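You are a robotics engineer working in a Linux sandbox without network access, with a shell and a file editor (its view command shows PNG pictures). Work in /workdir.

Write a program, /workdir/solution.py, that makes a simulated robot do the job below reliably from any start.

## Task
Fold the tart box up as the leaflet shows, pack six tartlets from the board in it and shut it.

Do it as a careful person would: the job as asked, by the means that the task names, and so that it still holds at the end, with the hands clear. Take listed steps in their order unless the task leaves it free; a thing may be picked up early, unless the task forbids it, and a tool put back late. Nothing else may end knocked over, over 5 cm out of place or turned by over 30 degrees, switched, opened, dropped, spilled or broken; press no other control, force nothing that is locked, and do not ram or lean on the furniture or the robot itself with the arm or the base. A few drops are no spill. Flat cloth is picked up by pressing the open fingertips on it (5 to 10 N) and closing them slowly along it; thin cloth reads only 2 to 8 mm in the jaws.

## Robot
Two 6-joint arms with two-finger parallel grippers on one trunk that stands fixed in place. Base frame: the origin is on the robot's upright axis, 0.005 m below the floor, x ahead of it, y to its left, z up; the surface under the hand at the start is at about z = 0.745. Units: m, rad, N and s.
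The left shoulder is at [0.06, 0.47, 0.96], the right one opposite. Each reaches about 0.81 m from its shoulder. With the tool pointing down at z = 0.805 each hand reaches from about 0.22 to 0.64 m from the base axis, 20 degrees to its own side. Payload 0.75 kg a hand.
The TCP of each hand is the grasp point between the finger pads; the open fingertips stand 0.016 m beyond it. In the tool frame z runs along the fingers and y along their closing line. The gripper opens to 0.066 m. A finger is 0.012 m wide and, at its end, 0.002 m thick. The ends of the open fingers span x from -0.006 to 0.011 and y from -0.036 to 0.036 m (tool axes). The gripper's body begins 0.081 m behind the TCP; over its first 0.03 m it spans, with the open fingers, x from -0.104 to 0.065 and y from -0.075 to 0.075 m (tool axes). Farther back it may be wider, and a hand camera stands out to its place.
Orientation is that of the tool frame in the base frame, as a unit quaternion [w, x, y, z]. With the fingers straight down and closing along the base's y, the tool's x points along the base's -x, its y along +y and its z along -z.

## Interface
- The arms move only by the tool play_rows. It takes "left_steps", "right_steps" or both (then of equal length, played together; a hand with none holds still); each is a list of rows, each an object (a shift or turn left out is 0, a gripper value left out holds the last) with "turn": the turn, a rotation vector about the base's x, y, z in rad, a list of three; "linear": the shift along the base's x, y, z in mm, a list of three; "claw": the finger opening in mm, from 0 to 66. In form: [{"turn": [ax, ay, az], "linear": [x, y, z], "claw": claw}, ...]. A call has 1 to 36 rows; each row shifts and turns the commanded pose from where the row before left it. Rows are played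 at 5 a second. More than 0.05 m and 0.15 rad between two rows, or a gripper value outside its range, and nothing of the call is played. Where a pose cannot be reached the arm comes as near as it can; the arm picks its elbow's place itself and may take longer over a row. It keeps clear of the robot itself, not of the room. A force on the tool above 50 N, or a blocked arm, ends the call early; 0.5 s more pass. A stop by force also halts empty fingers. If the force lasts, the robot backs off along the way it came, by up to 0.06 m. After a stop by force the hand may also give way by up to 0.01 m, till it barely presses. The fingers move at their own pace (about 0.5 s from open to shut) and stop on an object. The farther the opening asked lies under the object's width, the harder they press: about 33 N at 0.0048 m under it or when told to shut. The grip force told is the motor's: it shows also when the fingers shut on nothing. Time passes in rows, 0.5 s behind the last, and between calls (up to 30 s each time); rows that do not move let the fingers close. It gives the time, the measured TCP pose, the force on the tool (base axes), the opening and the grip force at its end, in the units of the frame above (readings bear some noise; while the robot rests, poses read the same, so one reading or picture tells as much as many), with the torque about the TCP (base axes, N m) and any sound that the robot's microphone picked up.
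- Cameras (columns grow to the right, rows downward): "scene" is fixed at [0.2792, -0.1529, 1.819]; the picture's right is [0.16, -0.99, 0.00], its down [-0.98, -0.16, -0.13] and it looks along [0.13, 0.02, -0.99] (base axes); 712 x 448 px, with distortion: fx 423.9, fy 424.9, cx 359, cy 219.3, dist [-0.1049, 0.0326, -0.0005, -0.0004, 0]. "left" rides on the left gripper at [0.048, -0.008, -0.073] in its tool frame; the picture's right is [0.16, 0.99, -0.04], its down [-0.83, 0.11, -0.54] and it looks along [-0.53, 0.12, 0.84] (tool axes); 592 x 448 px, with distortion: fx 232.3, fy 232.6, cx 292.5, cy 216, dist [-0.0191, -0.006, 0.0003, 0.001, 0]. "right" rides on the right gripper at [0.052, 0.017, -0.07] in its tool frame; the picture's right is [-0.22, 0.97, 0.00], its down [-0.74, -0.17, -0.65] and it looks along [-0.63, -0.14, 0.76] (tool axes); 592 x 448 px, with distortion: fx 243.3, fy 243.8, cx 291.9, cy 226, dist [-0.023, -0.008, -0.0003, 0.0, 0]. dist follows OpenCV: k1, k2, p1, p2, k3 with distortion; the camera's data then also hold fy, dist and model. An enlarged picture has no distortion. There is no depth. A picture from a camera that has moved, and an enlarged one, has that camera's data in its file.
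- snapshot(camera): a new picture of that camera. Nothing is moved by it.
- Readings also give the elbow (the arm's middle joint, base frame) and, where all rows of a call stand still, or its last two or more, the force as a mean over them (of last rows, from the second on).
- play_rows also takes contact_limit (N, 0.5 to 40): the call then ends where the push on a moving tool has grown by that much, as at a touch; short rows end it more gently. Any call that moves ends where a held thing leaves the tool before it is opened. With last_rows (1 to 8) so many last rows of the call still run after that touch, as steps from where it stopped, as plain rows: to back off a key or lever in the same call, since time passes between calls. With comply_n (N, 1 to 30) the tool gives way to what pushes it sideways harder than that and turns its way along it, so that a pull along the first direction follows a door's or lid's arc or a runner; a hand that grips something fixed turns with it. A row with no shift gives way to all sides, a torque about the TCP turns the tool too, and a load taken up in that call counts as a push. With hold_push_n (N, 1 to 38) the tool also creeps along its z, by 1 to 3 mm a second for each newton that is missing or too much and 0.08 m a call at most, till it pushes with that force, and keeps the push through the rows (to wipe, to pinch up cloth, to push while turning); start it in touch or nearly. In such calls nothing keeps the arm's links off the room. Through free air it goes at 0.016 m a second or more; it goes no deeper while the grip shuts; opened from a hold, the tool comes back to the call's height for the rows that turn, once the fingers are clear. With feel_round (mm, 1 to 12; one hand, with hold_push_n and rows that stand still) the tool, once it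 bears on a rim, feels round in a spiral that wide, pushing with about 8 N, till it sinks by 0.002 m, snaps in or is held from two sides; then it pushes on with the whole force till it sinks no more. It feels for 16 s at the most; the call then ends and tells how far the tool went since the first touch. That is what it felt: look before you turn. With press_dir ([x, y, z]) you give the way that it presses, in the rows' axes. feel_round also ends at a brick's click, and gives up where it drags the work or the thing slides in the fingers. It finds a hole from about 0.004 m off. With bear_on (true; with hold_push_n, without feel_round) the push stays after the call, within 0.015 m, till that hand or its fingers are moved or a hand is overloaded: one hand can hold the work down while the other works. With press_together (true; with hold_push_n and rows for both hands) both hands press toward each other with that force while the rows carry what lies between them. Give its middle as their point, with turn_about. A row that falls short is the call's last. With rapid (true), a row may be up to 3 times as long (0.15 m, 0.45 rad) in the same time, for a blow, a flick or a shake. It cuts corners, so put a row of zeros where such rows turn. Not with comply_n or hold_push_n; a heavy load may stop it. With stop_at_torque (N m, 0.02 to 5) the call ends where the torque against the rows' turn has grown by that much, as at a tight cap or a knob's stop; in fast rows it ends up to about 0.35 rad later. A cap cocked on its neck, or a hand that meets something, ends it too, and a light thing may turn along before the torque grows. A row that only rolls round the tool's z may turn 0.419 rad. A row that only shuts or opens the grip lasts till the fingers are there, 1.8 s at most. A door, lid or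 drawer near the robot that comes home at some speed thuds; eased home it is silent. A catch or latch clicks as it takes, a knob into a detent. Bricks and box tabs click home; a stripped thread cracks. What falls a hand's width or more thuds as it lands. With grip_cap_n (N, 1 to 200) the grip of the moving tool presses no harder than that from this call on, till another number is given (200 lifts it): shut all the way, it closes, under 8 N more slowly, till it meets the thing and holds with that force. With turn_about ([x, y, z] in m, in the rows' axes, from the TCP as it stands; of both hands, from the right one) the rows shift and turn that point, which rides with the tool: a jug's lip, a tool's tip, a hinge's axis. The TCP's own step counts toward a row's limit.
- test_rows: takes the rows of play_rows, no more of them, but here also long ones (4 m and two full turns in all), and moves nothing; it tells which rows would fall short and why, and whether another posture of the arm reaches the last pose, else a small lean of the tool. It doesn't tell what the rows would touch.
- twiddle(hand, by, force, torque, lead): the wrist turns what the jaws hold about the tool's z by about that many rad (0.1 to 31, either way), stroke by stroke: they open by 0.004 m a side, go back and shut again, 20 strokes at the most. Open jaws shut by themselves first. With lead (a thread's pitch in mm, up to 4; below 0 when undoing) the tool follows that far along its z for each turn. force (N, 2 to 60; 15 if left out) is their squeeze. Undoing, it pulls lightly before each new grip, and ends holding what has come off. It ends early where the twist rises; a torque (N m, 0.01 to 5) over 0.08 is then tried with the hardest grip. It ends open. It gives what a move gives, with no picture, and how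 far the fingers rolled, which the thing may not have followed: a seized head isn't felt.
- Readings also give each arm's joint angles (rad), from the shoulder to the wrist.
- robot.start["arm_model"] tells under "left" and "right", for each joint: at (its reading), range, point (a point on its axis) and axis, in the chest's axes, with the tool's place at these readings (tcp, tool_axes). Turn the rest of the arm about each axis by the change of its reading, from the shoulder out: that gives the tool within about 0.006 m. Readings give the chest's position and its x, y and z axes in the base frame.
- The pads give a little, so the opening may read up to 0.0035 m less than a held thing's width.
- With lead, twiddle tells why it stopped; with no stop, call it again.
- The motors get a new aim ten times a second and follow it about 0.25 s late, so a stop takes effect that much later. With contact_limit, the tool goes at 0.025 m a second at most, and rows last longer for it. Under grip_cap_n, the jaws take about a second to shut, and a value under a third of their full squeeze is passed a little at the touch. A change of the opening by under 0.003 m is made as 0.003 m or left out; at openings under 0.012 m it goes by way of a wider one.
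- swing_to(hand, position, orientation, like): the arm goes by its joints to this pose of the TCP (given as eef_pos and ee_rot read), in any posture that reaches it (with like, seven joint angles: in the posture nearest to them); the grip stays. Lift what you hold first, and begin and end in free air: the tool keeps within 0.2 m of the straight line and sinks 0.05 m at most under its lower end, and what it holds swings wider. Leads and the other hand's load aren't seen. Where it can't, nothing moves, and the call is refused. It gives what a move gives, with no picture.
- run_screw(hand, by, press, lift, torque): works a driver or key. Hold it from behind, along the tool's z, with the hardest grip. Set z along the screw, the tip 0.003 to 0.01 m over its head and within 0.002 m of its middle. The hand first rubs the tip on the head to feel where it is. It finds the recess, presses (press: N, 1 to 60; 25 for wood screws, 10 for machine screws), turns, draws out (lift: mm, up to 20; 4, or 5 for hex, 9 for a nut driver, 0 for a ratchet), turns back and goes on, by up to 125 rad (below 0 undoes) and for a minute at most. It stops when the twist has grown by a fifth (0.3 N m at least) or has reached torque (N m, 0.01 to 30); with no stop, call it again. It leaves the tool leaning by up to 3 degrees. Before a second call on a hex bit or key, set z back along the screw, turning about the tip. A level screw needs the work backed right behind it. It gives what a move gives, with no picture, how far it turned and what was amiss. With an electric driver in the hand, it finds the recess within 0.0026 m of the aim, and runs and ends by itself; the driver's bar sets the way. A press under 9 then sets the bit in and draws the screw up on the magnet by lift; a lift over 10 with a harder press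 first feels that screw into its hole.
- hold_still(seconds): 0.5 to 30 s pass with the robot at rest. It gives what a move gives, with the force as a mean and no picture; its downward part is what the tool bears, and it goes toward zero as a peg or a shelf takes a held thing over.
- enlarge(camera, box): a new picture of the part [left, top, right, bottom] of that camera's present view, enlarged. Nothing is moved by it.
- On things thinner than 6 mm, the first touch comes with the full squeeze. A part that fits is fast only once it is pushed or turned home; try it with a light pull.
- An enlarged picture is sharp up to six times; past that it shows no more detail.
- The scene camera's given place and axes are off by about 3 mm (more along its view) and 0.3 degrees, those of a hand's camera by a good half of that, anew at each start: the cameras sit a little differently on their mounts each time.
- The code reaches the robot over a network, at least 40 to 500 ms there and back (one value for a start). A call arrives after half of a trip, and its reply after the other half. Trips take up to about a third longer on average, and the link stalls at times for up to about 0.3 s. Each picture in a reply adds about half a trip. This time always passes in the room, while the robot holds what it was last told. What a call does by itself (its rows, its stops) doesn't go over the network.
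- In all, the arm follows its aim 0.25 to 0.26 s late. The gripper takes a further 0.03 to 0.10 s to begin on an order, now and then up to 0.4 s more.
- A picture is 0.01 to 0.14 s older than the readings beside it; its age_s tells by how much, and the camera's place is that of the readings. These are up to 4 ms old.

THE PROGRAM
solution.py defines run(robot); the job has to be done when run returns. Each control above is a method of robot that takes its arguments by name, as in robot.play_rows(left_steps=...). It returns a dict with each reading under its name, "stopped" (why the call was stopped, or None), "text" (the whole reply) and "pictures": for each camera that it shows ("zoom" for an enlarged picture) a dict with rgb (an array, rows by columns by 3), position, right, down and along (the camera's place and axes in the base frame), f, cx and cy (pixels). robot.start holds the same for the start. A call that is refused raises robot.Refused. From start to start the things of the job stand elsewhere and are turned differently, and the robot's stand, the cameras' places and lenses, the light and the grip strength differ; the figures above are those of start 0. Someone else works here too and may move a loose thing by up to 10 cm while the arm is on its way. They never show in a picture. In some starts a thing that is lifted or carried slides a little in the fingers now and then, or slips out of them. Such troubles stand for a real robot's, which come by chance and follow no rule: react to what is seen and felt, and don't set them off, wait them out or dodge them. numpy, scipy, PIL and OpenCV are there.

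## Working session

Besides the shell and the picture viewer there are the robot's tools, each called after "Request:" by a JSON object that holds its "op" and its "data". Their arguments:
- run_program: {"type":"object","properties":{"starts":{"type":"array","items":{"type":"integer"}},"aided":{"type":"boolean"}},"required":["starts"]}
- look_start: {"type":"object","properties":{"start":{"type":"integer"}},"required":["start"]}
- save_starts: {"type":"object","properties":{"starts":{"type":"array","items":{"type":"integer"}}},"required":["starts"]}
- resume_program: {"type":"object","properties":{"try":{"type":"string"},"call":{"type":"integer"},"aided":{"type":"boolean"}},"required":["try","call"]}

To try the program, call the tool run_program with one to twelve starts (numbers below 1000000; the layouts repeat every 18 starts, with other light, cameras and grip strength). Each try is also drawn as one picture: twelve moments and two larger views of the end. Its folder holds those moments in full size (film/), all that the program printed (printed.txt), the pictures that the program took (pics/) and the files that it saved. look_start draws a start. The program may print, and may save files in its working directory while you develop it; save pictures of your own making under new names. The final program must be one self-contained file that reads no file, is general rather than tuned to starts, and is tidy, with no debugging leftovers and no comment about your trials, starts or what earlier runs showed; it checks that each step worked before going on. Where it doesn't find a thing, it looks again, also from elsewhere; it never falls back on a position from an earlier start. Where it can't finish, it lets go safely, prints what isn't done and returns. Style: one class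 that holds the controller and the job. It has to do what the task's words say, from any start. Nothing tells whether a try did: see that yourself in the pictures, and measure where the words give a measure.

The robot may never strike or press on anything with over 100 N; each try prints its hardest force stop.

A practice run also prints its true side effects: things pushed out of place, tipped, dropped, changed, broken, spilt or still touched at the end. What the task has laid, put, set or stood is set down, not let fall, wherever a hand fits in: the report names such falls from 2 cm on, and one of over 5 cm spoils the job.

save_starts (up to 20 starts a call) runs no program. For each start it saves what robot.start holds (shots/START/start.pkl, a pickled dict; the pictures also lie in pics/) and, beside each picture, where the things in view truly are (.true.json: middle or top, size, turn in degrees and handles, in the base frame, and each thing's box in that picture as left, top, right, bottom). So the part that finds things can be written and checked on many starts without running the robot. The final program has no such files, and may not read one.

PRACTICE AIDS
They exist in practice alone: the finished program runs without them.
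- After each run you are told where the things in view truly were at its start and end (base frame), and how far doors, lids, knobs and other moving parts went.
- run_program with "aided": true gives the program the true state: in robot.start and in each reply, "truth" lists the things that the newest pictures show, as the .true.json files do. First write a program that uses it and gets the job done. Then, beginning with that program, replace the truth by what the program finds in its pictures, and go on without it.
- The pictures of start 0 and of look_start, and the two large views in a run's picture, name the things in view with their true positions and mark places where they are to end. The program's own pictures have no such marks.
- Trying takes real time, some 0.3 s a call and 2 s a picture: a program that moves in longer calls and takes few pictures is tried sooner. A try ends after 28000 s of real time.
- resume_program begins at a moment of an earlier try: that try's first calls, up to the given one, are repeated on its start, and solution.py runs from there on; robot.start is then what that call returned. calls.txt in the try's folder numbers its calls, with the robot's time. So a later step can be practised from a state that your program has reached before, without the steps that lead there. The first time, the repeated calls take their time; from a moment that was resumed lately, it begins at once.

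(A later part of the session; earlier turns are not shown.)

```bash
cd /workdir && ls src dev && wc src/* && cat src/f_flap.py && cat dev/x7.py
```

```text
dev:
balls.py
dry.py
e1.py
e2.py
e3.py
e4.py
e5.py
e6.py
f1.py
fa.py
harness.py
lay.py
lib0.py
lib1.py
lib2.py
lift.py
maps.py
marg.py
marg2.py
off.py
ov.py
plan_plot.py
pst.py
sight.py
sub.py
sv.py
sysid.py
t_cal.py
t_front.py
t_map.py
t_ring.py
t_tart.py
tt.py
vis0.py
x1.py
x2.py
x3.py
x4.py
x5.py
x6.py
x7.py

src:
a_head.py
b_vis.py
c_ctl.py
d_see.py
e_plan.py
f_flap.py
g_front.py
h_back.py
i_pack.py
j_shut.py
k_run.py
  171  1037  7214 src/a_head.py
  121   887  6184 src/b_vis.py
  407  2835 22808 src/c_ctl.py
  252  1570 14310 src/d_see.py
   80   625  5275 src/e_plan.py
  167  1228 10139 src/f_flap.py
  171  1256 10214 src/g_front.py
   77   504  4037 src/h_back.py
  171  1155 10533 src/i_pack.py
  114   754  6504 src/j_shut.py
   38   134  1448 src/k_run.py
 1769 11985 98666 total

    # ---- Folding a flap with one hand: one finger holds the card down inside the crease, the other works the flap

    def rolled(self, flap, roll):
        """The way the fingers point and close when the hand is rolled over a crease."""
        out = flap["out"]
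        along = (out * sin(roll) - Z * cos(roll)) * cos(flap["skew"]) + np.cross(out, Z) * sin(flap["skew"])
        return along, flap["sense"] * (out * cos(roll) + Z * sin(roll))

    def straddle(self, flap, inside, height, roll, gap, claw=None, press=0.0, pull=0.0, **more):
        """The holding fingertip `inside` the crease, with the hand rolled so that the other finger rises."""
        return self.at(flap["crease"] - flap["out"] * inside + Z * height, *self.rolled(flap, roll), gap if claw is None else claw,
                       finger=-flap["sense"], gap=gap, push=-press * Z - pull * flap["out"], **more)

    def flaps(self, name):
        """The places along a flap's crease, and the turns of the hand, at which it can be worked."""
        _, out, crease, corners = PANELS[name]
        corners, lengthwise = np.c_[corners, np.zeros(len(corners))], abs(np.cross(out, Z))
        edge = corners[corners @ out > (corners @ out).max() - 1] @ lengthwise
        return [dict(name=name, out=out, length=(corners @ out).max() - crease, sense=sense, skew=skew, aside=abs(aside),
                     crease=out * crease + lengthwise * (edge.mean() + aside * np.ptp(edge)))
                for aside in (0, 0.27, -0.27) for sense in (1, -1) for skew in (0, 12, -12, 24, -24)]

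    def flap(self, name):
        """The handiest way for the left hand to straddle a flap's crease."""
        def effort(flap):
            way = [self.straddle(flap, 63.5 - flap["length"] + roll / 4, CARD, roll, 66 - roll, press=30, pull=4) for roll in range(0, 43, 7)]
            return min(self.effort("left", way), self.effort("left", way[:-1]) + 100) + 30 * flap["aside"]

        return min((dict(flap, effort=effort(flap)) for flap in self.flaps(name)), key=lambda flap: flap["effort"])

    def hold_down(self, flap, inside, roll, press):
        self.approach("left", [self.straddle(flap, inside, height, roll, 66) for height in (75, 10)])
        self.move([self.straddle(flap, inside, CARD, roll, 66, press=press * k / 3, pull=k, speed=5) for k in range(4)])
        self.errors["left"][8] -= 0.6 * np.clip(self.tip_height("left", -flap["sense"]) - CARD, -4, 4)

    def easing(self, flap, inside, roll, press):
        """The way to let a flap spring back slowly."""
        return [self.straddle(flap, inside, CARD, roll, gap, press=press) for gap in np.r_[np.arange(self.gap("left") + 4, 64, 6), 66]]

    def lift_off(self, flap, inside, roll):
        self.move([self.straddle(flap, inside, CARD, roll, 66, press=12), self.straddle(flap, inside, 8, roll, 66),
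                   self.straddle(flap, inside, 12, 0, 66), self.straddle(flap, min(inside, 25), 60, 0, 66)])

    def prying(self, flap, inside, most):
        """Roll, gap and flap angle, step by step, as a hand that pinches the flap's edge rolls about its holding finger."""
        length, first, steps = flap["length"], self.angles[flap["name"]], []
        depth = max(length * sin(first) - 0.7, 0)
        for angle in np.arange(first, 115, 3):
            edge = vec(inside + length * cos(angle), length * sin(angle) - 2.7)
            gap = np.sqrt(max(edge @ edge - depth ** 2, 1))
            roll = bearing(edge) - bearing((gap, depth))
            if roll < most and (roll < 15 or self.can_reach("left", self.straddle(flap, inside, CARD, roll, gap), 0.02)):
                steps.append((roll, gap - 1, angle))
        return steps

    def lift_edge(self, flap, squeeze):
        """Lift a flat flap by the friction on its cut edge. Pressing hard and pulling inwards keeps the holding finger from slipping."""
        def pinch(step, press=53, pull=18):
            return self.straddle(flap, inside, CARD, *step[:2], 48, press, pull)

        inside = 63.5 - flap["length"]
        steps = self.prying(flap, inside, 29)
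        self.hold_down(flap, inside, steps[0][0], 14)
        self.move([pinch(steps[0], 14, 1)] * 8 + [pinch(steps[1], 14, 1), pinch(steps[1], 30, 3), pinch(steps[1], 40, 8)], grip_cap_n=6)
        vigour = 1.0
        for part in (steps[1:2] * 3, steps[2:3], steps[3:6], steps[6:]):
            self.vigour["left"] = vigour
            self.move([pinch(step) for step in part], grip_cap_n=squeeze)
            vigour = min(vigour + (HARDEST_PUSH + 2 - np.linalg.norm(self.reading["left_contact_force"])) / 45, 1.7)
        self.vigour["left"] = 1.0
        if self.reading["left_grip_force"] > 4:
            self.angles[flap["name"]] = rest_angle(steps[-1][2])
        self.move(self.easing(flap, inside, steps[-1][0], 26))
        self.lift_off(flap, inside, steps[-1][0])

    def pry(self, flap, enough, press=30):
        """Pinch a flap that is off the table and roll it higher; then again, with a deeper hold each time."""
        name = flap["name"]
        inside = 63.5 - flap["length"] * cos(self.angles[name]) - 2 * sin(self.angles[name])
        self.hold_down(flap, inside, -2, press)
        for _ in range(4):
            (_, gap, _), *steps = self.prying(flap, inside, 41)
            self.move([self.straddle(flap, inside, CARD, -2, gap, gap - 12, press, 6)] * 6, grip_cap_n=12)
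            self.move([self.straddle(flap, inside, CARD, roll, gap, max(gap - 12, 0), press + 6, 8) for roll, gap, _ in steps])
            roll, gap, angle = steps[-1]
            held = self.reading["left_grip_force"] > 4
            self.move(self.easing(flap, inside, roll, press) + [self.straddle(flap, inside, CARD, 0, 66, press=press)] * held)
            if not held:
                break
            self.angles[name], roll = rest_angle(angle - 4), 0
            if self.angles[name] > enough + 3:
                break
        self.lift_off(flap, inside, roll)

    def bend(self, flap, end, press=28):
        """Close the fingers on a flap that is off the table, roll the hand on over it, and let it come back slowly."""
        length, angle = flap["length"], self.angles[flap["name"]]
        inside = min(60 - length * cos(angle), 45)
        end = end if inside > length + 3 else min(end, 140)     # or the flap's edge would meet the holding finger
        steps = [(0, 66, angle)]
        for a in np.arange(angle, end, 0.5):
            face = np.linspace(0, length, 100)[:, None] * vec(cos(a), sin(a)) + vec(inside + 1.6 * sin(a), -2 - 1.6 * cos(a))
            if a < 138:
                roll = np.clip((a - 65) * 0.75, 0, 42)
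                touched = np.argmax(face @ vec(cos(roll), sin(roll)) * (face @ vec(-sin(roll), cos(roll)) >= 0))
            else:
                roll = bearing(face[touched])
            gap = min(face[touched] @ vec(cos(roll), sin(roll)) - 1, steps[-1][1])
            if steps[-1][1] - gap >= 3 or abs(roll - steps[-1][0]) > 4 or a >= end - 0.5:
                steps.append((roll, gap, a))
        steps = [step for step in steps if not step[0] or self.can_reach("left", self.straddle(flap, inside, CARD, *step[:2]), 0.02)]
        end = steps[-1][2]
        self.hold_down(flap, inside, 0, press)
        self.move([self.straddle(flap, inside, CARD, roll, gap, None, press, np.interp(a, (30, 120, 150), (2, 5, 0))) for roll, gap, a in steps],
                  grip_cap_n=200)
        rest = self.angles[flap["name"]] = rest_angle(end)
        back = [step for step in steps[::-1] if step[2] > rest - 15]
        self.move([self.straddle(flap, inside, CARD, roll, gap, None, press) for roll, gap, _ in back])
        self.move(self.easing(flap, inside, back[-1][0], press))
        self.lift_off(flap, inside, back[-1][0])

    def on_wall(self, flap, angle, up, box=None, **more):
        """The fingertips shut on a standing flap, `up` from its crease."""
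        out, roll = flap["out"], np.clip(angle - 90, 0, 50)
        return self.at(flap["crease"] + Z * CARD / 2 + (out * cos(angle) + Z * sin(angle)) * up, *self.rolled(flap, roll), 0, box, **more)

    def crease(self, name, end=152, press=24):
        """Take a standing side by its top and press it over."""
        angle, rest = self.angles[name], rest_angle(end - 16)
        angles = np.r_[np.arange(angle, end, 5), end, np.arange(end, rest, -4)]
        self.follow("left", self.best_ways(left=[
            pinching([self.on_wall(flap, a, 35, push=-Z * np.interp(a, (85, 100, 145), (0, 5, press))) for a in angles], 44)
            for flap in self.flaps(name) if not flap["aside"]]))
        self.angles[name] = rest

    def carry(self, *steps):
        """Slide the box by one of its sides to where the next steps are best done."""
        def sliding(flap):
            angle = self.angles[flap["name"]]
            return pinching([self.on_wall(flap, a, 26, box) for a, box in ((angle, self.box), *((90, box) for box in boxes), (angle, goal))], 48)

        handles = [name for name in SIDE_WALLS if self.angles[name] > 40]
        for _ in range(2):
            goal = self.work_place(*steps)
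            if goal is self.box or not handles:
                return
            print("goal", steps[0], goal, self.clearance(goal[None]))  # DEV
            boxes = self.slide_way(goal)
            self.follow("left", self.best_ways(left=[sliding(flap) for name in handles for flap in self.flaps(name)]))
            self.box = goal
            self.park("left")
            self.look()

    def raise_flap(self, name, enough):
        for squeeze in (12, 10, 13, 11, 9, 15, 10, 12, 11):
            flap = self.flap(name)
            below = self.straddle(flap, 16, 0, 0, 66)
            self.hover("left", below["tcp"], [below["axes"][:, 1]], 150)
            self.angles[name] = self.edge_angle(self.look({name: 15}, ["left"])[1], name, 0.013) or np.clip(self.angles[name], 0, enough)
            if self.angles[name] > enough:
                return
            if self.angles[name] > 11:
                self.pry(flap, enough)
            else:
                self.lift_edge(flap, squeeze)
        raise Trouble(f"the {name} won't come up")
AIDED=False
QUIET|={'trial','lift_edge'}
def show(g,name,flap):
    c,B=g.box_frame(g.tbox()); p,R=g.pose('left'); gap=g.gap('left'); o=flap['out']
    A,Bt=[(p+R@vec(3,k*(gap/2+1),16)-c)@B for k in (-flap['sense'],flap['sense'])]; F=g.reading['left_contact_force']@B
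    print('  A %.1f %.1f B %.1f %.1f pull %.0f P %.0f g %.1f/%.0f ang %.1f slid %.0f'%(A@o,A[2],Bt@o,Bt[2],F@o,F[2],gap,g.reading['left_grip_force'],g.T[name]['now'],(g.tbox()-g.box)[:2]@(B@o)[:2]))
def trial(g,name,squeeze,pull,parts,P=38):
    flap=g.flap(name); below=g.straddle(flap,16,0,0,66); g.hover('left',below['tcp'],[below['axes'][:,1]],150); g.look({name:15},['left']); g.angles[name]=0
    print('trial',squeeze,pull,'skew',flap['skew'])
    inside=63.5-flap['length']; steps=g.prying(flap,inside,29)
    pinch=lambda step,press=P,pull=pull: g.straddle(flap,inside,CARD,*step[:2],48,press,pull)
    g.hold_down(flap,inside,steps[0][0],14); show(g,name,flap)
    g.move([pinch(steps[0],14,1)]*8,grip_cap_n=6); show(g,name,flap); g.picture('left')
    v=1.0
    for k,part in enumerate([[1],[1],[1,1,1]]+parts):
        g.vigour['left']=v
        g.move([pinch(steps[i]) for i in part],grip_cap_n=squeeze if k>1 else 6); show(g,name,flap); g.picture('left')
        v=min(v+(43-np.linalg.norm(g.reading['left_contact_force']))/50,1.8)
        if g.reading['left_grip_force']<2: break
    g.vigour['left']=1
    g.move(g.easing(flap,inside,steps[part[-1]][0],26)); g.lift_off(flap,inside,steps[part[-1]][0]); print('rest',g.T[name]['now'])
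def exp(g):
    one=[[2,3],[4],[5],[6],[7],[8]]
    for sq,pull in ((11,8),(16,8),(21,8)):
        trial(g,'left side',sq,pull,one)
```

```bash
cd /workdir && cat src/c_ctl.py src/d_see.py
```

```text
class Trouble(Exception):
    """A step did not go as it should."""


def gravity_sag(hand, q):
    """How far each joint gives under the arm's weight."""
    _, axes, spins, pivots = forward(hand, q)
    links = (unit(pivots[2] - pivots[1]), unit(pivots[3] - pivots[2]), axes[:, 2])
    gives = (vec(0, 13, 0, 0, 0, 0), vec(0, 9, 10, 0, 0, 0), vec(0, 3, 3, 6, 6, 0))
    return (sum(spins @ np.cross(link, -Z) * give for link, give in zip(links, gives)) + vec(0, 0, 3, 0, 2, 0)) / 1000


def waypoint(at, axes, claw, finger=0, gap=None, push=(0, 0, 0), speed=20.0):
    """A fingertip (finger -1 or 1, 0 for midway) at a place, pushing with a force, reached at `speed` mm a row."""
    tip = vec(3, finger * ((claw if gap is None else gap) / 2 + 1), 16)
    return dict(tcp=at - axes @ tip, axes=axes, tip=tip, claw=float(claw), push=np.asarray(push, float), speed=speed)


def backed(point, by, claw):
    return dict(point, tcp=point["tcp"] - point["axes"][:, 2] * by, claw=claw, push=np.zeros(3), speed=20.0)


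def shifted(point, by, **changes):
    return dict(point, tcp=point["tcp"] + by, **changes)


def taking(point, opening):
    """The way in to pinch something at a waypoint."""
    return [backed(point, 50, opening), backed(point, 0, opening)] + [backed(point, 0, 0)] * 4


def leaving(point):
    """The way to ease a pinch and draw back."""
    return [backed(point, 0, claw) for claw in (0, 8, 14, 24, 24)] + [backed(point, 45, 24)]


def pinching(way, opening):
    return taking(way[0], opening) + way + leaving(way[-1])


BOARD, TARTLET_HEIGHT, TARTLET_RADIUS, FILLING_RADIUS = 12.0, 22.0, 25.0, 19.8
FILLING_FIT = 0.63      # a round shape that fits worse is no tartlet
TARTLET_GRIP = 44.0     # the opening at which the fingers hold a tartlet without denting it
CARRY_HEIGHT = 64.0     # of a tartlet's foot, which just clears the walls
SEATS = np.array([(x, y, CARD) for x in (0, 56, -56) for y in (33, -31)])
PLINTH_EDGE, PLINTH_TOP = 181.0, 875.0
BEYOND_REACH = 1000.0
HARDEST_PUSH = 41.0     # N, as the motors feel it
HAND_HULL = np.array([(x, y, z) for x, half, z in ((3, 36, 16), (-18, 22, -38), (24, 22, -38), (-25, 70, -75), (25, 70, -75), (-25, 70, -115),
                                                   (25, 70, -115), (-115, 25, -100), (-115, 25, -145), (50, 25, -70), (-30, 35, -200), (30, 35, -200))
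                      for y in (-half, half)], float)
HAND_BALLS = np.array([(3, 0, 0, 20), (0, -25, -45, 35), (0, 25, -45, 35), (0, -55, -95, 32), (0, 0, -95, 35), (0, 55, -95, 32),
                       (-85, 0, -122, 36), (-78, 0, -95, 29), (57, 0, -78, 25), (0, 0, -150, 48), (0, 0, -200, 48)], float)
PARKING_SWIVELS = {"left": (47, -85), "right": (-25, -55, 85)}
WORK_AREA = np.array([(230, -380), (680, 560)], float)
LANE = (300.0, 410.0)
ARM_ERRORS = vec(*[2.5] * 6, 8, 8, 8, 1.5, 1.5, 1.5, 0.2, 0.2, 0.2)
CELL = 4.0
GRID = np.dstack(np.meshgrid(np.arange(60, 900, CELL), np.arange(-600, 1000, CELL), indexing="ij"))


def on_grid(image, places):
    cells = np.clip(np.round((places[..., :2] - GRID[0, 0]) / CELL).astype(int), 0, np.array(image.shape[:2]) - 1)
    return image[cells[..., 0], cells[..., 1]]


def depth_in(mask):
    return CELL * cv2.distanceTransform(mask.astype(np.uint8), cv2.DIST_L2, 5)


def on_boxes(boxes, x, y):
    """Where a point of the box lies on the table, for each of several places of the box."""
    c, s = cos(boxes[:, 2]), sin(boxes[:, 2])
    return boxes[:, :2] + np.c_[x * c - y * s, x * s + y * c]


def finger_room(point, posts):
    """How far the fingers are from upright posts (x, y, top, radius)."""
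    skin = np.array([(3 + (5.5 + 0.39 * up) * across, side * (point["claw"] / 2 + 2 + 0.36 * up), 16 - up)
                     for up in (0, 7, 14, 26, 38, 50) for across in (-1, 0, 1) for side in (-1, 1)])
    away = (point["tcp"] + skin @ point["axes"].T)[:, None] - posts[:, :3]
    return np.maximum(np.linalg.norm(away[..., :2], axis=2) - posts[:, 3], away[..., 2]).min()


def hand_balls(way):
    return np.array([point["tcp"] + HAND_BALLS[:, :3] @ point["axes"].T for point in way])


def room_between(left, right):
    return (np.linalg.norm(left[:, None, :, None] - right[None, :, None], axis=-1) - HAND_BALLS[:, 3:] - HAND_BALLS[:, 3]).min()


def crowding(lefts, rights):
    """For each pair of the hands' ways, a cost that grows as they come near each other."""
    rights = list(map(hand_balls, rights))
    room = [[room_between(left, right) for right in rights] for left in map(hand_balls, lefts)]
    return np.interp(room, (-100, 0, 25, 70), (3000, 110, 22, 0))


class TartBoxJob:
    def __init__(self, robot):
        self.robot = robot
        self.reading = robot.start
        self.errors = {hand: np.zeros(15) for hand in HANDS}    # joint zeros, base shift, camera shift and turn
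        self.commanded = {hand: self.read_pose(hand) for hand in HANDS}
        self.wanted = {hand: self.pose(hand) for hand in HANDS}
        self.claw = {hand: None for hand in HANDS}
        self.push = {hand: np.zeros(3) for hand in HANDS}
        self.lead = {hand: np.outer((1, -1), JOINT_STICTION) for hand in HANDS}    # of the command, going up and down
        self.heading = {hand: np.zeros(6) for hand in HANDS}
        self.vigour = dict.fromkeys(HANDS, 1.0)                 # the share of a wanted push that is given
        self.clicks = 0
        self.table = 745.0
        self.overview = self.picture("scene", robot.start)
        self.parking = {hand: self.parking_place(hand) for hand in HANDS}
        self.box = np.zeros(3)                                  # x, y, yaw
        self.angles = dict.fromkeys(CREASES, 0.0)
        self.heights = np.zeros(GRID.shape[:2])                 # of what else stands on the table
        self.support = self.board = np.zeros(GRID.shape[:2], np.uint8)
        self.filled = np.zeros(len(SEATS), bool)

    # ---- Arms

    def call(self, control, **arguments):
        reply = getattr(self.robot, control)(**arguments)
        if "left_eef_pos" in reply:
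            self.reading = reply
            self.clicks += "".join(re.findall("heard.*", reply["text"])).count("click")
        return reply

    def read_pose(self, hand):
        w, x, y, z = self.reading[hand + "_ee_rot"]
        return np.array(self.reading[hand + "_eef_pos"]) * 1000, Rotation.from_quat([x, y, z, w]).as_matrix()

    def motors(self, hand):
        coarse = np.delete(self.reading[hand + "_joint angles"], 2) * JOINT_SIGN[hand]
        fine = inverse(hand, *self.read_pose(hand))
        return fine if fine is not None and abs(fine - coarse).max() < 0.02 else coarse

    def pose(self, hand, motors=None, errors=None):
        """Where the TCP truly is."""
        errors = self.errors[hand] if errors is None else errors
        tcp, axes = forward(hand, (self.motors(hand) if motors is None else motors) + np.radians(errors[:6]))[:2]
        return tcp + errors[6:9], axes

    def lag(self, hand):
        """How far the hand is short of where it is wanted, in the box's axes."""
        return (self.wanted[hand][0] - self.pose(hand)[0]) @ self.box_frame()[1]

    def gap(self, hand):
        return float(np.clip(self.reading[hand + "_finger_gap"] * 1000, 0, 66))

    def tip_height(self, hand, finger=0):
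        tcp, axes = self.pose(hand)
        return (tcp + axes @ vec(3, finger * (self.gap(hand) / 2 + 1), 16))[2] - self.table

    def joints(self, hand, tcp, axes, margin=0.0):
        """The motor angles that truly give this pose, or None where the arm can't take it."""
        q = inverse(hand, tcp - self.errors[hand][6:9], axes)
        if q is None:
            return None
        q = q - np.radians(self.errors[hand][:6])
        return q if (q > JOINT_LOW + margin).all() and (q < JOINT_HIGH - margin).all() else None

    def shortfall(self, hand, point, margin=0.0):
        """How much too near the plinth or the things on the table the hand comes at a waypoint."""
        q = self.joints(hand, point["tcp"], point["axes"], margin)
        if q is None:
            return BEYOND_REACH
        tcp, axes = self.command(hand, q, point["push"])
        hulls = np.r_[point["tcp"] + HAND_HULL @ point["axes"].T, tcp + HAND_HULL @ axes.T]
        plinth = np.minimum(PLINTH_EDGE + 40 * margin - hulls[:, 0], PLINTH_TOP - hulls[:, 2])
        return max(plinth.max(), (5 + 60 * margin - self.headroom(point)) / 3, 0.0)

    def headroom(self, point):
        """How far the hand, but for its fingertips, is above the things on the table."""
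        hull = point["tcp"] + HAND_HULL[2:] @ point["axes"].T
        return (hull[:, 2] - self.table - on_grid(self.heights, hull)).min()

    def can_reach(self, hand, point, margin=0.15):
        return not self.shortfall(hand, point, margin)

    def effort(self, hand, way):
        """How awkward a way is: out of reach, near the arm's limits, much leaning, or much turning of the wrist."""
        shortfall = max(self.shortfall(hand, point) for point in way)
        if shortfall == BEYOND_REACH:
            return 20 * BEYOND_REACH
        swings = abs(np.diff([self.motors(hand)] + [self.joints(hand, point["tcp"], point["axes"]) for point in way], axis=0))
        if (swings[1:] > 1.5).any():
            return 10 * BEYOND_REACH
        tight = (not all(self.can_reach(hand, point) for point in way)) + np.interp(min(map(self.headroom, way)), (5, 14), (2, 0))
        lean = sum(np.hypot(*point["axes"][:2, 2]) for point in (way[0], way[-1]))
        return 100 * bool(shortfall) + 20 * (shortfall + tight + lean) + 3 * swings[0].max()

    def best_ways(self, then_left=(), **choices):
        """Of several ways for one hand or both: those of least effort that keep the hands apart."""
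        ways = [choices.get(hand) or [[dict(tcp=self.wanted[hand][0], axes=self.wanted[hand][1], push=self.push[hand])]] for hand in HANDS]
        cost = np.add.outer(*([self.effort(hand, way) for way in own] for hand, own in zip(HANDS, ways)))
        best = np.unravel_index((cost + crowding(*ways) + (crowding([then_left], ways[1]) if then_left else 0)).argmin(), cost.shape)
        room = [round(room_between(hand_balls(w), hand_balls(ways[1][best[1]]))) for w in (ways[0][best[0]], then_left) if w]  # DEV
        if cost[best] > 100 or min(room) < 10: print("plan", round(cost[best]), *room)  # DEV
        if cost[best] >= 10 * BEYOND_REACH:
            raise Trouble("the box is out of reach")
        chosen = [own[k] for hand, own, k in zip(HANDS, ways, best) if hand in choices]
        return chosen if len(chosen) > 1 else chosen[0]

    def command(self, hand, q, push):
        """The pose to command so that the joints come to q, allowing for their sag, their friction and the push wanted."""
        lead = (self.lead[hand] * (1 + np.outer((1, -1), self.heading[hand]))).mean(0)
        if push.any():
            tcp, _, spins, pivots = forward(hand, q)
            levers, force = np.cross(spins, tcp - pivots), np.linalg.norm(push)
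            friction = np.linalg.solve(np.c_[levers, spins], lead * JOINT_STIFFNESS)[:3] @ push / force
            lead = lead + levers @ push * np.clip((HARDEST_PUSH - friction) / force, 0.5, 1) * self.vigour[hand] / JOINT_STIFFNESS
        return forward(hand, np.clip(q - gravity_sag(hand, q) + lead, JOINT_LOW + 0.01, JOINT_HIGH - 0.03))[:2]

    def play(self, commands, options):
        """Play as many of the commands (for each hand: place, axes, opening) as one call takes. Returns the rest, and why it stopped."""
        rows, done = {hand + "_steps": [] for hand in commands[0]}, []
        for number, command in enumerate(commands):
            steps = {hand: (tcp - self.commanded[hand][0], rotvec(axes @ self.commanded[hand][1].T)) for hand, (tcp, axes, _) in command.items()}
            count = int(max(max(np.linalg.norm(shift) / 49, np.linalg.norm(spin) / 0.148) for shift, spin in steps.values())) + 1
            if len(done) + count > 36:
                break
            for hand, (tcp, axes, claw) in command.items():
                row = {"linear": list(steps[hand][0] / count), "turn": list(steps[hand][1] / count)}
                rows[hand + "_steps"] += [row if claw in (None, self.claw[hand]) else dict(row, claw=claw)] + [row] * (count - 1)
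                self.commanded[hand], self.claw[hand] = (tcp, axes), claw
            done += [number] * count
        reply = self.call("play_rows", **rows, **options)
        if reply["stopped"] or "out of reach" in reply["text"]:
            self.wake(*commands[0])
        if not reply["stopped"]:
            return commands[done[-1] + 1:], None
        row = re.search(r"stopped in row (\d+)", reply["text"])
        return commands[done[:int(row[1]) if row else None][-1]:], reply["stopped"]

    def path(self, hand, way):
        """Joint angles, opening and push, row by row. A waypoint with no speed is reached by the joints' own way."""
        (tcp, axes), push = self.wanted[hand], self.push[hand]
        q = self.joints(hand, tcp, axes, -JOINT_GIVE)
        steps = [(self.motors(hand) if q is None else q, self.claw[hand], push)]
        for point in way:
            begin, q0 = tcp + axes @ point["tip"], steps[-1][0]
            shift, spin = point["tcp"] + point["axes"] @ point["tip"] - begin, rotvec(point["axes"] @ axes.T)
            q1 = self.joints(hand, point["tcp"], point["axes"], -JOINT_GIVE)
            if q1 is None:
                raise Trouble(f"the {hand} arm can't reach there")
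            if point["speed"]:
                count = int(max(np.linalg.norm(shift) / point["speed"], np.linalg.norm(spin) / 0.1)) + 1
            else:
                count = int(max(np.linalg.norm(shift) / 40, np.linalg.norm(spin) / 0.13, abs(q1 - q0).max() / 0.18)) + 1
            eased = point is way[-1] and np.linalg.norm(shift) > 8 * count
            for part in np.r_[1:count, [count - 0.4, count - 0.1] if eased else [], count] / count:
                now = turn(spin * part) @ axes
                q = self.joints(hand, begin + shift * part - now @ point["tip"], now, -JOINT_GIVE) if point["speed"] else q0 + (q1 - q0) * part
                if q is None or abs(q - steps[-1][0]).max() > 1:
                    raise Trouble(f"the {hand} arm can't follow that way")
                steps.append((q, point["claw"], push + (point["push"] - push) * part))
            tcp, axes, push = point["tcp"], point["axes"], point["push"]
        return steps

    def move(self, left=(), right=(), carrying=False, **options):
        """Take one hand or both through waypoints."""
        ways = {hand: list(way) for hand, way in zip(HANDS, (left, right)) if len(way)}
        paths = {hand: self.path(hand, way) for hand, way in ways.items()}
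        tracks = {hand: [] for hand in ways}
        for hand, path in paths.items():
            if path[-1][1] != path[-2][1]:
                path.append(path[-1])
            # The fingers answer a row sooner than the arm does, so they are told a row later.
            for (q_before, claw, _), (q, _, push) in zip(path, path[1:]):
< truncated lines 275-395 >
...       return not self.call("swing_to", hand=hand, position=list(tcp / 1000), orientation=[w, x, y, z],
                                     like=list(self.reading[hand + "_joint angles"]))["stopped"]
            except self.robot.Refused:
                print("REFUSED", hand)  # DEV
                self.commanded[hand] = self.read_pose(hand)
                return True

        for hand in loose:
            self.heading[hand], self.claw[hand] = np.zeros(6), None
            self.commanded[hand] = self.command(hand, self.motors(hand), np.zeros(3))
        for _ in range(3):
            if all(map(swing, HANDS)):
                return

    # ---- Seeing

    def picture(self, camera, reply=None):
        pictures = (reply or self.call("snapshot", camera=camera))["pictures"]
        picture = dict(pictures.get("zoom") or pictures[camera], camera=camera)
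        picture["smooth"] = cv2.GaussianBlur(picture["rgb"].astype(np.float32), (0, 0), 0.7)
        eye, axes = np.array(picture["position"]) * 1000, np.c_[picture["right"], picture["down"], picture["along"]]
        if camera in HANDS:
            tcp, tool = self.read_pose(camera)
            picture["motors"], eye, axes = self.motors(camera), (eye - tcp) @ tool, tool.T @ axes
        picture["mount"] = eye, axes
        return picture

    def close_up(self, places, margin):
        """An enlarged scene picture of some places and their surroundings."""
        whole = self.overview
        eye, axes = self.camera(whole)
        pixels = project(whole, (places - eye) @ axes)
        margin *= whole["f"] / (eye[2] - self.table)
        box = np.clip([pixels.min(0) - margin, pixels.max(0) + margin], 0, whole["rgb"].shape[1::-1])
        return self.picture("scene", self.call("enlarge", camera="scene", box=box.astype(int).ravel().tolist()))

    def camera(self, picture, errors=None):
        """The true place and axes of the camera that took a picture."""
        eye, axes = picture["mount"]
        if picture["camera"] not in HANDS:
            return eye, axes
        errors = self.errors[picture["camera"]] if errors is None else errors
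        tcp, tool = self.pose(picture["camera"], picture["motors"], errors)
        return tcp + tool @ (eye + errors[9:12]), tool @ turn(np.radians(errors[12:])) @ axes

    def shadow(self, points):
        """The places on the table that these points hide from the scene camera."""
        eye = self.camera(self.overview)[0]
        return eye + (points - eye) * (eye[2] - self.table) / np.maximum(eye[2] - points[:, 2:], 1)

    def box_frame(self, box=None):
        x, y, yaw = self.box if box is None else box
        return vec(x, y, self.table), about(Z, yaw)

    def box_outline(self):
        origin, axes = self.box_frame()
        return origin + place_points(panel_frames(self.angles), RIM_PANEL, RIM_POINT) @ axes.T

    def seen_from_box(self, camera, box=None):
        origin, axes = self.box_frame(box)
        return (camera[0] - origin) @ axes, axes.T @ camera[1]

    def top_view(self, picture, height=0.0, grid=GRID):
        """The picture laid onto a grid of places, at a height over the table."""
        eye, axes = self.camera(picture)
        points = (np.dstack([grid, np.full(grid.shape[:2], self.table + height)]) - eye) @ axes
        return sample(picture["smooth"], project(picture, points)) * (points[..., 2:] > 0.5 * np.linalg.norm(points, axis=2)[..., None])

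    def table_and_card(self, picture):
        """Which cells of GRID show bare table, and which show something white."""
        view = self.top_view(picture)
        green, light = greenness(view), view[..., 1]
        middle = (abs(GRID - (470, 200)) < (200, 500)).all(2) & (light > 60)
        table_green = np.percentile(green[middle], 85)
        table_light = np.median(light[middle & (abs(green - table_green) < 0.04)])
        bright = middle & (light > table_light) & (green < table_green - 0.08) & (green > table_green - 0.4)
        card_green = np.median(green[bright]) if bright.any() else table_green - 0.25
        share = (green - card_green) / (table_green - card_green)
        return (share > 0.55) & (light > 0.45 * table_light), (abs(share) < 0.45) & (light > 0.75 * table_light)

    def search_box(self, picture, within, turned):
        """The place and yaw, so near the present ones, at which the box's plan best covers something white with table around it."""
        table, card = (mask.astype(np.float32) for mask in self.table_and_card(picture))
        frames, best = panel_frames(self.angles), (-np.inf, None)
        for yaw in self.box[2] + np.arange(-turned, turned, 3):
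            shape = np.zeros((191, 191), np.float32)
            for name, (axes, shift) in frames.items():
                corners = (panel_edges(PANELS[name][3])[0] @ axes.T + shift) @ about(Z, yaw).T
                cv2.fillConvexPoly(shape, np.round(corners[:, 1::-1] / CELL + 95).astype(np.int32), 1)
            border = cv2.dilate(shape, np.ones((9, 9))) - shape
            score = sum(cv2.filter2D(image, -1, kernel, borderType=cv2.BORDER_CONSTANT)
                        for image, kernel in ((0.3 * card - 2 * table, shape), (table - 3 * card, border)))
            score[np.linalg.norm(GRID - self.box[:2], axis=2) > within] = -np.inf
            if score.max() > best[0]:
                best = score.max(), vec(*GRID[np.unravel_index(score.argmax(), score.shape)], yaw)
        return best[1]

    def find_blank(self):
        """Find the flat blank; its known size also gives the table's height."""
        def model(x, picture):
            eye, axes = self.seen_from_box(self.camera(picture), x[:3])
            return eye - Z * x[3], axes, {}

        table = self.table
        for view in self.searching_views():
            self.box = np.zeros(3)
            self.box = self.search_box(view, np.inf, 180)
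            for enlarged in (False, True):
                picture = self.close_up(self.box_outline(), 25) if enlarged else self.picture("scene")
                x, good, bad = fit_outline([picture], model, np.r_[self.box, 0], vec(15, 15, 4, 8), (8, 5, 3, 2))
                self.box, self.table = x[:3], self.table + x[3]
            print("blank", self.box, round(self.table, 1), good, bad)  # DEV
            if good > 2 * bad + 50:
                return
            self.table = table
        raise Trouble("the flat box is not to be seen")

    def calibration_views(self, hand, count):
        """Poses from which the hand's camera sees the blank, picked to tell the most about the arm's errors."""
        origin, box_axes = self.box_frame()
        marks = origin + RIM_POINT[(abs(RIM_POINT[:, :2] - (0, 75)) > (120, 255)).any(1)][::5] @ box_axes.T
        picture, random, options = self.picture(hand, self.robot.start), np.random.default_rng(0), []
        for _ in range(6000):
            at = vec(random.uniform(*LANE), origin[1] + random.uniform(-330, 330), self.table + random.uniform(100, 170))
            along = unit(origin + box_axes @ vec(random.uniform(-90, 90), random.uniform(-170, 300), 0) - at - Z * 90)
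            point = waypoint(at, tool_axes(along, about(Z, random.uniform(0, 360))[0]), 66, speed=0)
            if along[2] > -cos(42) or at[0] - 200 * along[0] > LANE[1] + 50 or not self.can_reach(hand, point, 0.3):
                continue
            picture["motors"] = self.joints(hand, point["tcp"], point["axes"])
            cameras = [self.camera(picture, errors) for errors in np.r_[np.zeros((1, 15)), np.diag(ARM_ERRORS) / 100]]
            pixels = np.array([project(picture, (marks - eye) @ axes) for eye, axes in cameras])
            shown = (abs(pixels[0] - (296, 105)) < (270, 85)).all(1) & (unit(marks - cameras[0][0]) @ cameras[0][1][:, 2] > 0.6)
            if shown.sum() >= 14:
                slope = (pixels[1:] - pixels[0])[:, shown].reshape(15, -1) * 100 / np.sqrt(shown.sum())
                options.append((slope @ slope.T, picture["motors"], point))
            if len(options) == 150:
                break
        known, chosen = np.eye(15), []
        for _ in range(min(count, len(options))):
            chosen.append(options.pop(int(np.argmax([np.linalg.slogdet(known + option[0])[1] for option in options]))))
            known += chosen[-1][0]
        q = self.motors(hand)
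        while chosen:
            _, q, point = chosen.pop(int(np.argmin([abs(option[1] - q).max() for option in chosen])))
            yield point

    def calibrate(self, hand, count):
        """Learn the arm's errors from pictures of the flat blank."""
        def model(errors, picture):
            return *self.seen_from_box(self.camera(picture, errors)), {}

        pictures = []
        for point in list(self.calibration_views(hand, count)):
            self.travel(hand, point)
            pictures.append(self.picture(hand))
        errors, good, bad = fit_outline(pictures, model, self.errors[hand], ARM_ERRORS, (40, 30, 20, 12, 6, 3, 3), np.zeros(15))
        self.errors[hand] = errors
        self.wanted[hand] = self.pose(hand)
        print(hand, errors.round(2), good, bad)  # DEV

    def at(self, place, along, closing, claw, box=None, push=(0, 0, 0), **more):
        """A waypoint given in the box's frame."""
        origin, axes = self.box_frame(box)
        return waypoint(origin + axes @ place, axes @ tool_axes(along, closing), claw, push=axes @ push, **more)

    def fit_box(self, pictures, loose):
        """The box's place and its loose creases' angles that fit the pictures, and how many outline points fit and don't."""
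        def model(x, picture):
            return *self.seen_from_box(self.camera(picture), x[:3]), {**self.angles, **dict(zip(loose, x[3:]))}

        start = np.r_[self.box, [self.angles[name] for name in loose]]
        return fit_outline(pictures, model, start, vec(8, 8, 2, *loose.values()), (30, 20, 12, 8, 4, 3))

    def view_from_above(self, place, height):
        """A picture of a place on the table from the nearer hand's camera."""
        hand = min(HANDS, key=lambda name: np.linalg.norm(SHOULDER[name][:2] - place))
        self.hover(hand, vec(*place, self.table), [about(Z, yaw)[0] for yaw in range(0, 360, 45)], height)
        picture = self.picture(hand)
        self.park(hand)
        return picture

    def searching_views(self):
        """Pictures of the whole table: from the scene camera, and then from a hand's if the hands are free."""
        yield self.picture("scene")
        yield self.picture("scene")
        if all(map(self.is_parked, HANDS)):
            yield self.view_from_above(vec(400, 200), 330)

    def look(self, loose=(), hands=()):
        """Correct the box's place, and the angles of the loose creases (name: how far each may be off).

        If no hand is on the box and it isn't where it was left, it is sought round about. Returns the pictures that were used.
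        """
        def fit(bonus=0):
            pictures = [self.close_up(self.box_outline(), 40)] + [self.picture(hand) for hand in hands]
            x, good, bad = self.fit_box(pictures, loose)
            return dict(score=2 * good - bad + bonus, good=good, bad=bad, x=x, pictures=pictures)

        loose, before = dict(loose), self.box
        best, views = fit(60), self.searching_views()
        while best["good"] < 0.8 * best["bad"] + 10 and not np.any(list(self.push.values())) and (view := next(views, None)):
            print("search", best["good"], best["bad"])  # DEV
            self.box = self.search_box(view, 220, 60)
            best, self.box = max(best, fit(), key=lambda found: found["score"]), before
        self.counts = best["good"], best["bad"]  # DEV
        if best["good"] < 0.3 * best["bad"] + 20:
            if all(map(self.is_parked, HANDS)):
                raise Trouble("the box is not to be seen")
        else:
            self.box = best["x"][:3]
            self.angles.update(zip(loose, best["x"][3:]))
        return best["pictures"]

    def edge_angle(self, picture, name, least_fit):
        """A flap's angle, from where its cut edge shows as a brown line. That of a flat flap doesn't show."""
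        parent, out = PANELS[name][:2]
        edge = (RIM_PANEL == list(PANELS).index(name)) & (RIM_OUT @ (PANELS[parent][1] if name.endswith("ear") else out) > 0.5)
        eye, axes = self.seen_from_box(self.camera(picture))
        width = int(4 * picture["f"] / eye[2]) * 2 + 1
        brown = cv2.GaussianBlur(np.log((picture["smooth"][..., 0] + 8) / (picture["smooth"][..., 2] + 8)), (0, 0), width / 10)
        lines = cv2.GaussianBlur(cv2.morphologyEx(brown, cv2.MORPH_TOPHAT, np.ones((width, width))), (0, 0), width / 8)
        angles = np.arange(-5.0, 126)
        points = np.array([place_points(panel_frames({**self.angles, name: angle}), RIM_PANEL[edge], RIM_POINT[edge]) for angle in angles])
        fit = sample(lines, project(picture, (points - eye) @ axes)).mean(1)
        print("edge", "".join(w[0] for w in name.split()), angles[fit.argmax()], round(fit.max(), 3))  # DEV
        return angles[fit.argmax()] if fit.max() > least_fit else 0.0

    def inspect(self, *flaps):
        """With the hands out of the way, see where the box is and how far these flaps stay folded."""
        self.park(*HANDS)
        picture = self.look(dict.fromkeys(flaps, 10))[0]
        for name in flaps:
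            if name.endswith(("side", "ear", "wing")):
                middle = self.box_outline()[RIM_PANEL == list(PANELS).index(name), :2].mean(0)
                self.angles[name] = self.edge_angle(picture, name, 0.05) or self.edge_angle(self.view_from_above(middle, 180), name, 0.013)

    def still_folded(self, creases, sprung):
        """Whether the box's outline shows these creases square rather than at their sprung angles."""
        def fit(angles):
            self.angles.update(zip(creases, angles))
            _, good, bad = self.fit_box([picture], creases)
            print("fit", angles, good, bad)  # DEV
            return good / (good + bad + 20)

        middle = self.box_frame()[0][None]
        picture = self.close_up(np.r_[middle, middle + Z * 130], 170)
        best = max((sprung, [90] * len(creases)), key=fit)
        self.angles.update(zip(creases, best))
        return best is not sprung

    def insist(self, step, enough, *flaps):
        """Do a step again and again till its flaps are seen to stay folded far enough."""
        self.vigour = dict.fromkeys(HANDS, 1.0)
        for _ in range(3):
            unfolded = [name for name in flaps if self.angles[name] < enough]
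            if not unfolded:
                return
            try:
                step(*unfolded)
            except Trouble as trouble:
                print(f"Trouble folding the {unfolded[0]}: {trouble}")
                self.let_go()
            self.inspect(*flaps)
        if any(self.angles[name] < enough - 4 for name in flaps):
            raise Trouble(f"the {flaps[0]} won't stay folded")
```

```bash
cd /workdir && sed -n 268,400p src/c_ctl.py
```

```text
        paths = {hand: self.path(hand, way) for hand, way in ways.items()}
        tracks = {hand: [] for hand in ways}
        for hand, path in paths.items():
            if path[-1][1] != path[-2][1]:
                path.append(path[-1])
            # The fingers answer a row sooner than the arm does, so they are told a row later.
            for (q_before, claw, _), (q, _, push) in zip(path, path[1:]):
                self.heading[hand] = np.clip(self.heading[hand] + (q - q_before) / 0.002, -1, 1)
                tracks[hand].append((*self.command(hand, q, push), claw))
            last = ways[hand][-1]
            self.wanted[hand], self.push[hand] = (last["tcp"], last["axes"]), last["push"]
        commands = [{hand: track[min(k, len(track) - 1)] for hand, track in tracks.items()} for k in range(max(map(len, tracks.values()), default=0))]
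        stops = 0
        while commands:
            commands, why = self.play(commands, options)
            stops += bool(why)
            # Card that parts from a finger while it is being folded stops a call too; the fold then goes on.
            if why and (carrying or stops > 4 or "left the tool" not in why):
                for hand in ways:
                    self.wanted[hand], self.push[hand] = self.pose(hand), np.zeros(3)
                    self.vigour[hand] *= 0.85 if "force" in why else 1
                raise Trouble(why)
        for hand in ways:
            felt = np.linalg.norm(self.reading[hand + "_contact_force"])
            self.vigour[hand] = max(self.vigour[hand] * min((HARDEST_PUSH - 5) / (felt + 0.1), 1), 0.7)

    def settle(self, hand, way, within=1.5, **options):
        """Move through free air, then nudge the joints that friction has left off their aim."""
        for _ in range(4):
            self.move(**{hand: way}, **options)
            off = self.joints(hand, *self.wanted[hand], -JOINT_GIVE) - self.motors(hand)
            heading, usual = self.heading[hand], np.outer((1, -1), JOINT_STICTION)
            learnt = np.array([heading == 1, heading == -1]) * off * np.where(off * heading > 0, 0.7, 0.4)
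            self.lead[hand] = np.clip(self.lead[hand] + learnt, usual - 0.012, usual + 0.012)
            if np.linalg.norm(self.pose(hand)[0] - self.wanted[hand][0]) < within:
                return
            self.heading[hand], way = np.where(abs(off) > 0.001, np.sign(off), 0), way[-1:]

    def here(self, hand):
        tcp, axes = self.wanted[hand]
        return waypoint(tcp + axes @ vec(3, 0, 16), axes, self.gap(hand) if self.claw[hand] is None else self.claw[hand])

    def aloft(self, hand, point):
        """The waypoint raised clear of the box and the plinth, and drawn towards the shoulder as far as the arm needs it."""
        top = self.table + max(place_points(panel_frames(self.angles), RIM_PANEL, RIM_POINT)[:, 2].max(), 50)
        hull = point["tcp"] + HAND_HULL @ point["axes"].T
        tcp = point["tcp"] + Z * max((np.maximum(top, PLINTH_TOP * (hull[:, 0] < PLINTH_EDGE + 10)) + 35 - hull[:, 2]).max(), 0)
        for back in range(0, 100, 8):
            nearer = tcp + unit((SHOULDER[hand] - tcp + HAND * point["axes"][:, 2]) * (1, 1, 0)) * back
            q = self.joints(hand, nearer, point["axes"])
            if q is not None and q[2] > JOINT_LOW[2] + 0.1:
                return dict(point, tcp=nearer, push=np.zeros(3), speed=0)
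        return dict(point, speed=0)

    def route(self, hand, point):
        """The way to a waypoint over everything that lies on the table."""
        ends = [self.aloft(hand, self.here(hand)), self.aloft(hand, point)]
        first, last = (self.joints(hand, end["tcp"], end["axes"]) for end in ends)
        if first is None or last is None:
            return [ends[1], dict(point, speed=0)]
        middle = np.linspace(first, last, int(abs(last - first).max() / 0.7) + 2)
        # The arm swivels in that half of the way in which it is drawn in.
        middle[:, 0] = np.interp(np.linspace(0, 2, len(middle)) - (last[2] > first[2]), (0, 1), (first[0], last[0]))
        middle = [self.pose(hand, q) for q in middle[1:-1]]
        return [ends[0], *(self.aloft(hand, dict(ends[1], tcp=tcp, axes=axes)) for tcp, axes in middle), ends[1], dict(point, speed=0)]

    def travel(self, hand, point):
        self.move(**{hand: self.route(hand, point) + [point]})

    def approach(self, hand, way, within=2.5):
        """Come to rest at the second waypoint of a way, by way of the first."""
        self.lead[hand] = np.outer((1, -1), JOINT_STICTION)
        self.settle(hand, self.route(hand, way[0]) + [dict(way[1], speed=20)], within, grip_cap_n=200)

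    def follow(self, hand, way, within=2.5):
        self.approach(hand, way, within)
        self.move(**{hand: way[2:]})

    def parking_place(self, hand):
        """Where the arm waits without hiding the work from the scene camera."""
        def out_of_view(point):
            tcp, _, _, pivots = forward(hand, self.joints(hand, point["tcp"], point["axes"]))
            arm, eye = np.r_[np.linspace(pivots[2], pivots[3], 4), np.linspace(pivots[3], tcp, 4)], self.camera(self.overview)[0]
            shadow, nearness = self.shadow(arm)[:, :2], (eye[2] - arm[:, 2]) / (eye[2] - self.table)
            return min((np.maximum(WORK_AREA[0] - shadow, shadow - WORK_AREA[1]).max(1) * nearness).min(), 70)

        swivels = [about(Z, degrees) for degrees in PARKING_SWIVELS[hand]]
        return max((waypoint(SHOULDER[hand] + swivel @ vec(250, 0, 20), swivel @ tool_axes(-Z, Y), 66) for swivel in swivels), key=out_of_view)

    def park(self, *hands):
        self.move(**{hand: self.route(hand, self.parking[hand]) for hand in hands if not self.is_parked(hand)})

    def is_parked(self, hand):
        return np.linalg.norm(self.wanted[hand][0] - self.parking[hand]["tcp"]) < 1

    def hover(self, hand, place, closings, height):
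        """Hold the open hand over a place, for its camera to see it."""
        ahead = unit((place - SHOULDER[hand]) * (1, 1, 0))
        alongs = [ahead * sin(lean) - Z * cos(lean) for lean in range(0, 51, 10)]
        self.travel(hand, min((waypoint(place - along * height, tool_axes(along, closing), 66, speed=0) for along in alongs for closing in closings),
                              key=lambda point: self.effort(hand, [point])))

    def let_go(self):
        """Stop pushing, open each hand, draw it back the way it points, and park it."""
        def staying(hand):
            self.wanted[hand] = self.pose(hand)
            return self.here(hand)

        for hand in HANDS:
            for _ in range(3):
                ways = {other: [staying(other)] for other in HANDS if self.push[other].any()}
                way = [backed(staying(hand), by, min(self.gap(hand) + wider, 66))
                       for by, wider in ((0, 6), (0, 12), (0, 24), (0, 24), (20, 24), (45, 24))]
                ways[hand] = [point for point in way if self.shortfall(hand, point) < BEYOND_REACH]
                try:
                    self.move(**ways)
                    self.park(hand)
                    break
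                except Trouble as trouble:
                    print(f"The {hand} hand is held up: {trouble}")

    def wake(self, *loose):
        """Give both arms known commanded poses, which a stop resets. The loose hands stay where they are; others keep their aim."""
        def swing(hand):
            tcp, axes = self.commanded[hand]
            x, y, z, w = Rotation.from_matrix(axes).as_quat()
            try:
                return not self.call("swing_to", hand=hand, position=list(tcp / 1000), orientation=[w, x, y, z],
                                     like=list(self.reading[hand + "_joint angles"]))["stopped"]
            except self.robot.Refused:
                print("REFUSED", hand)  # DEV
                self.commanded[hand] = self.read_pose(hand)
                return True
```

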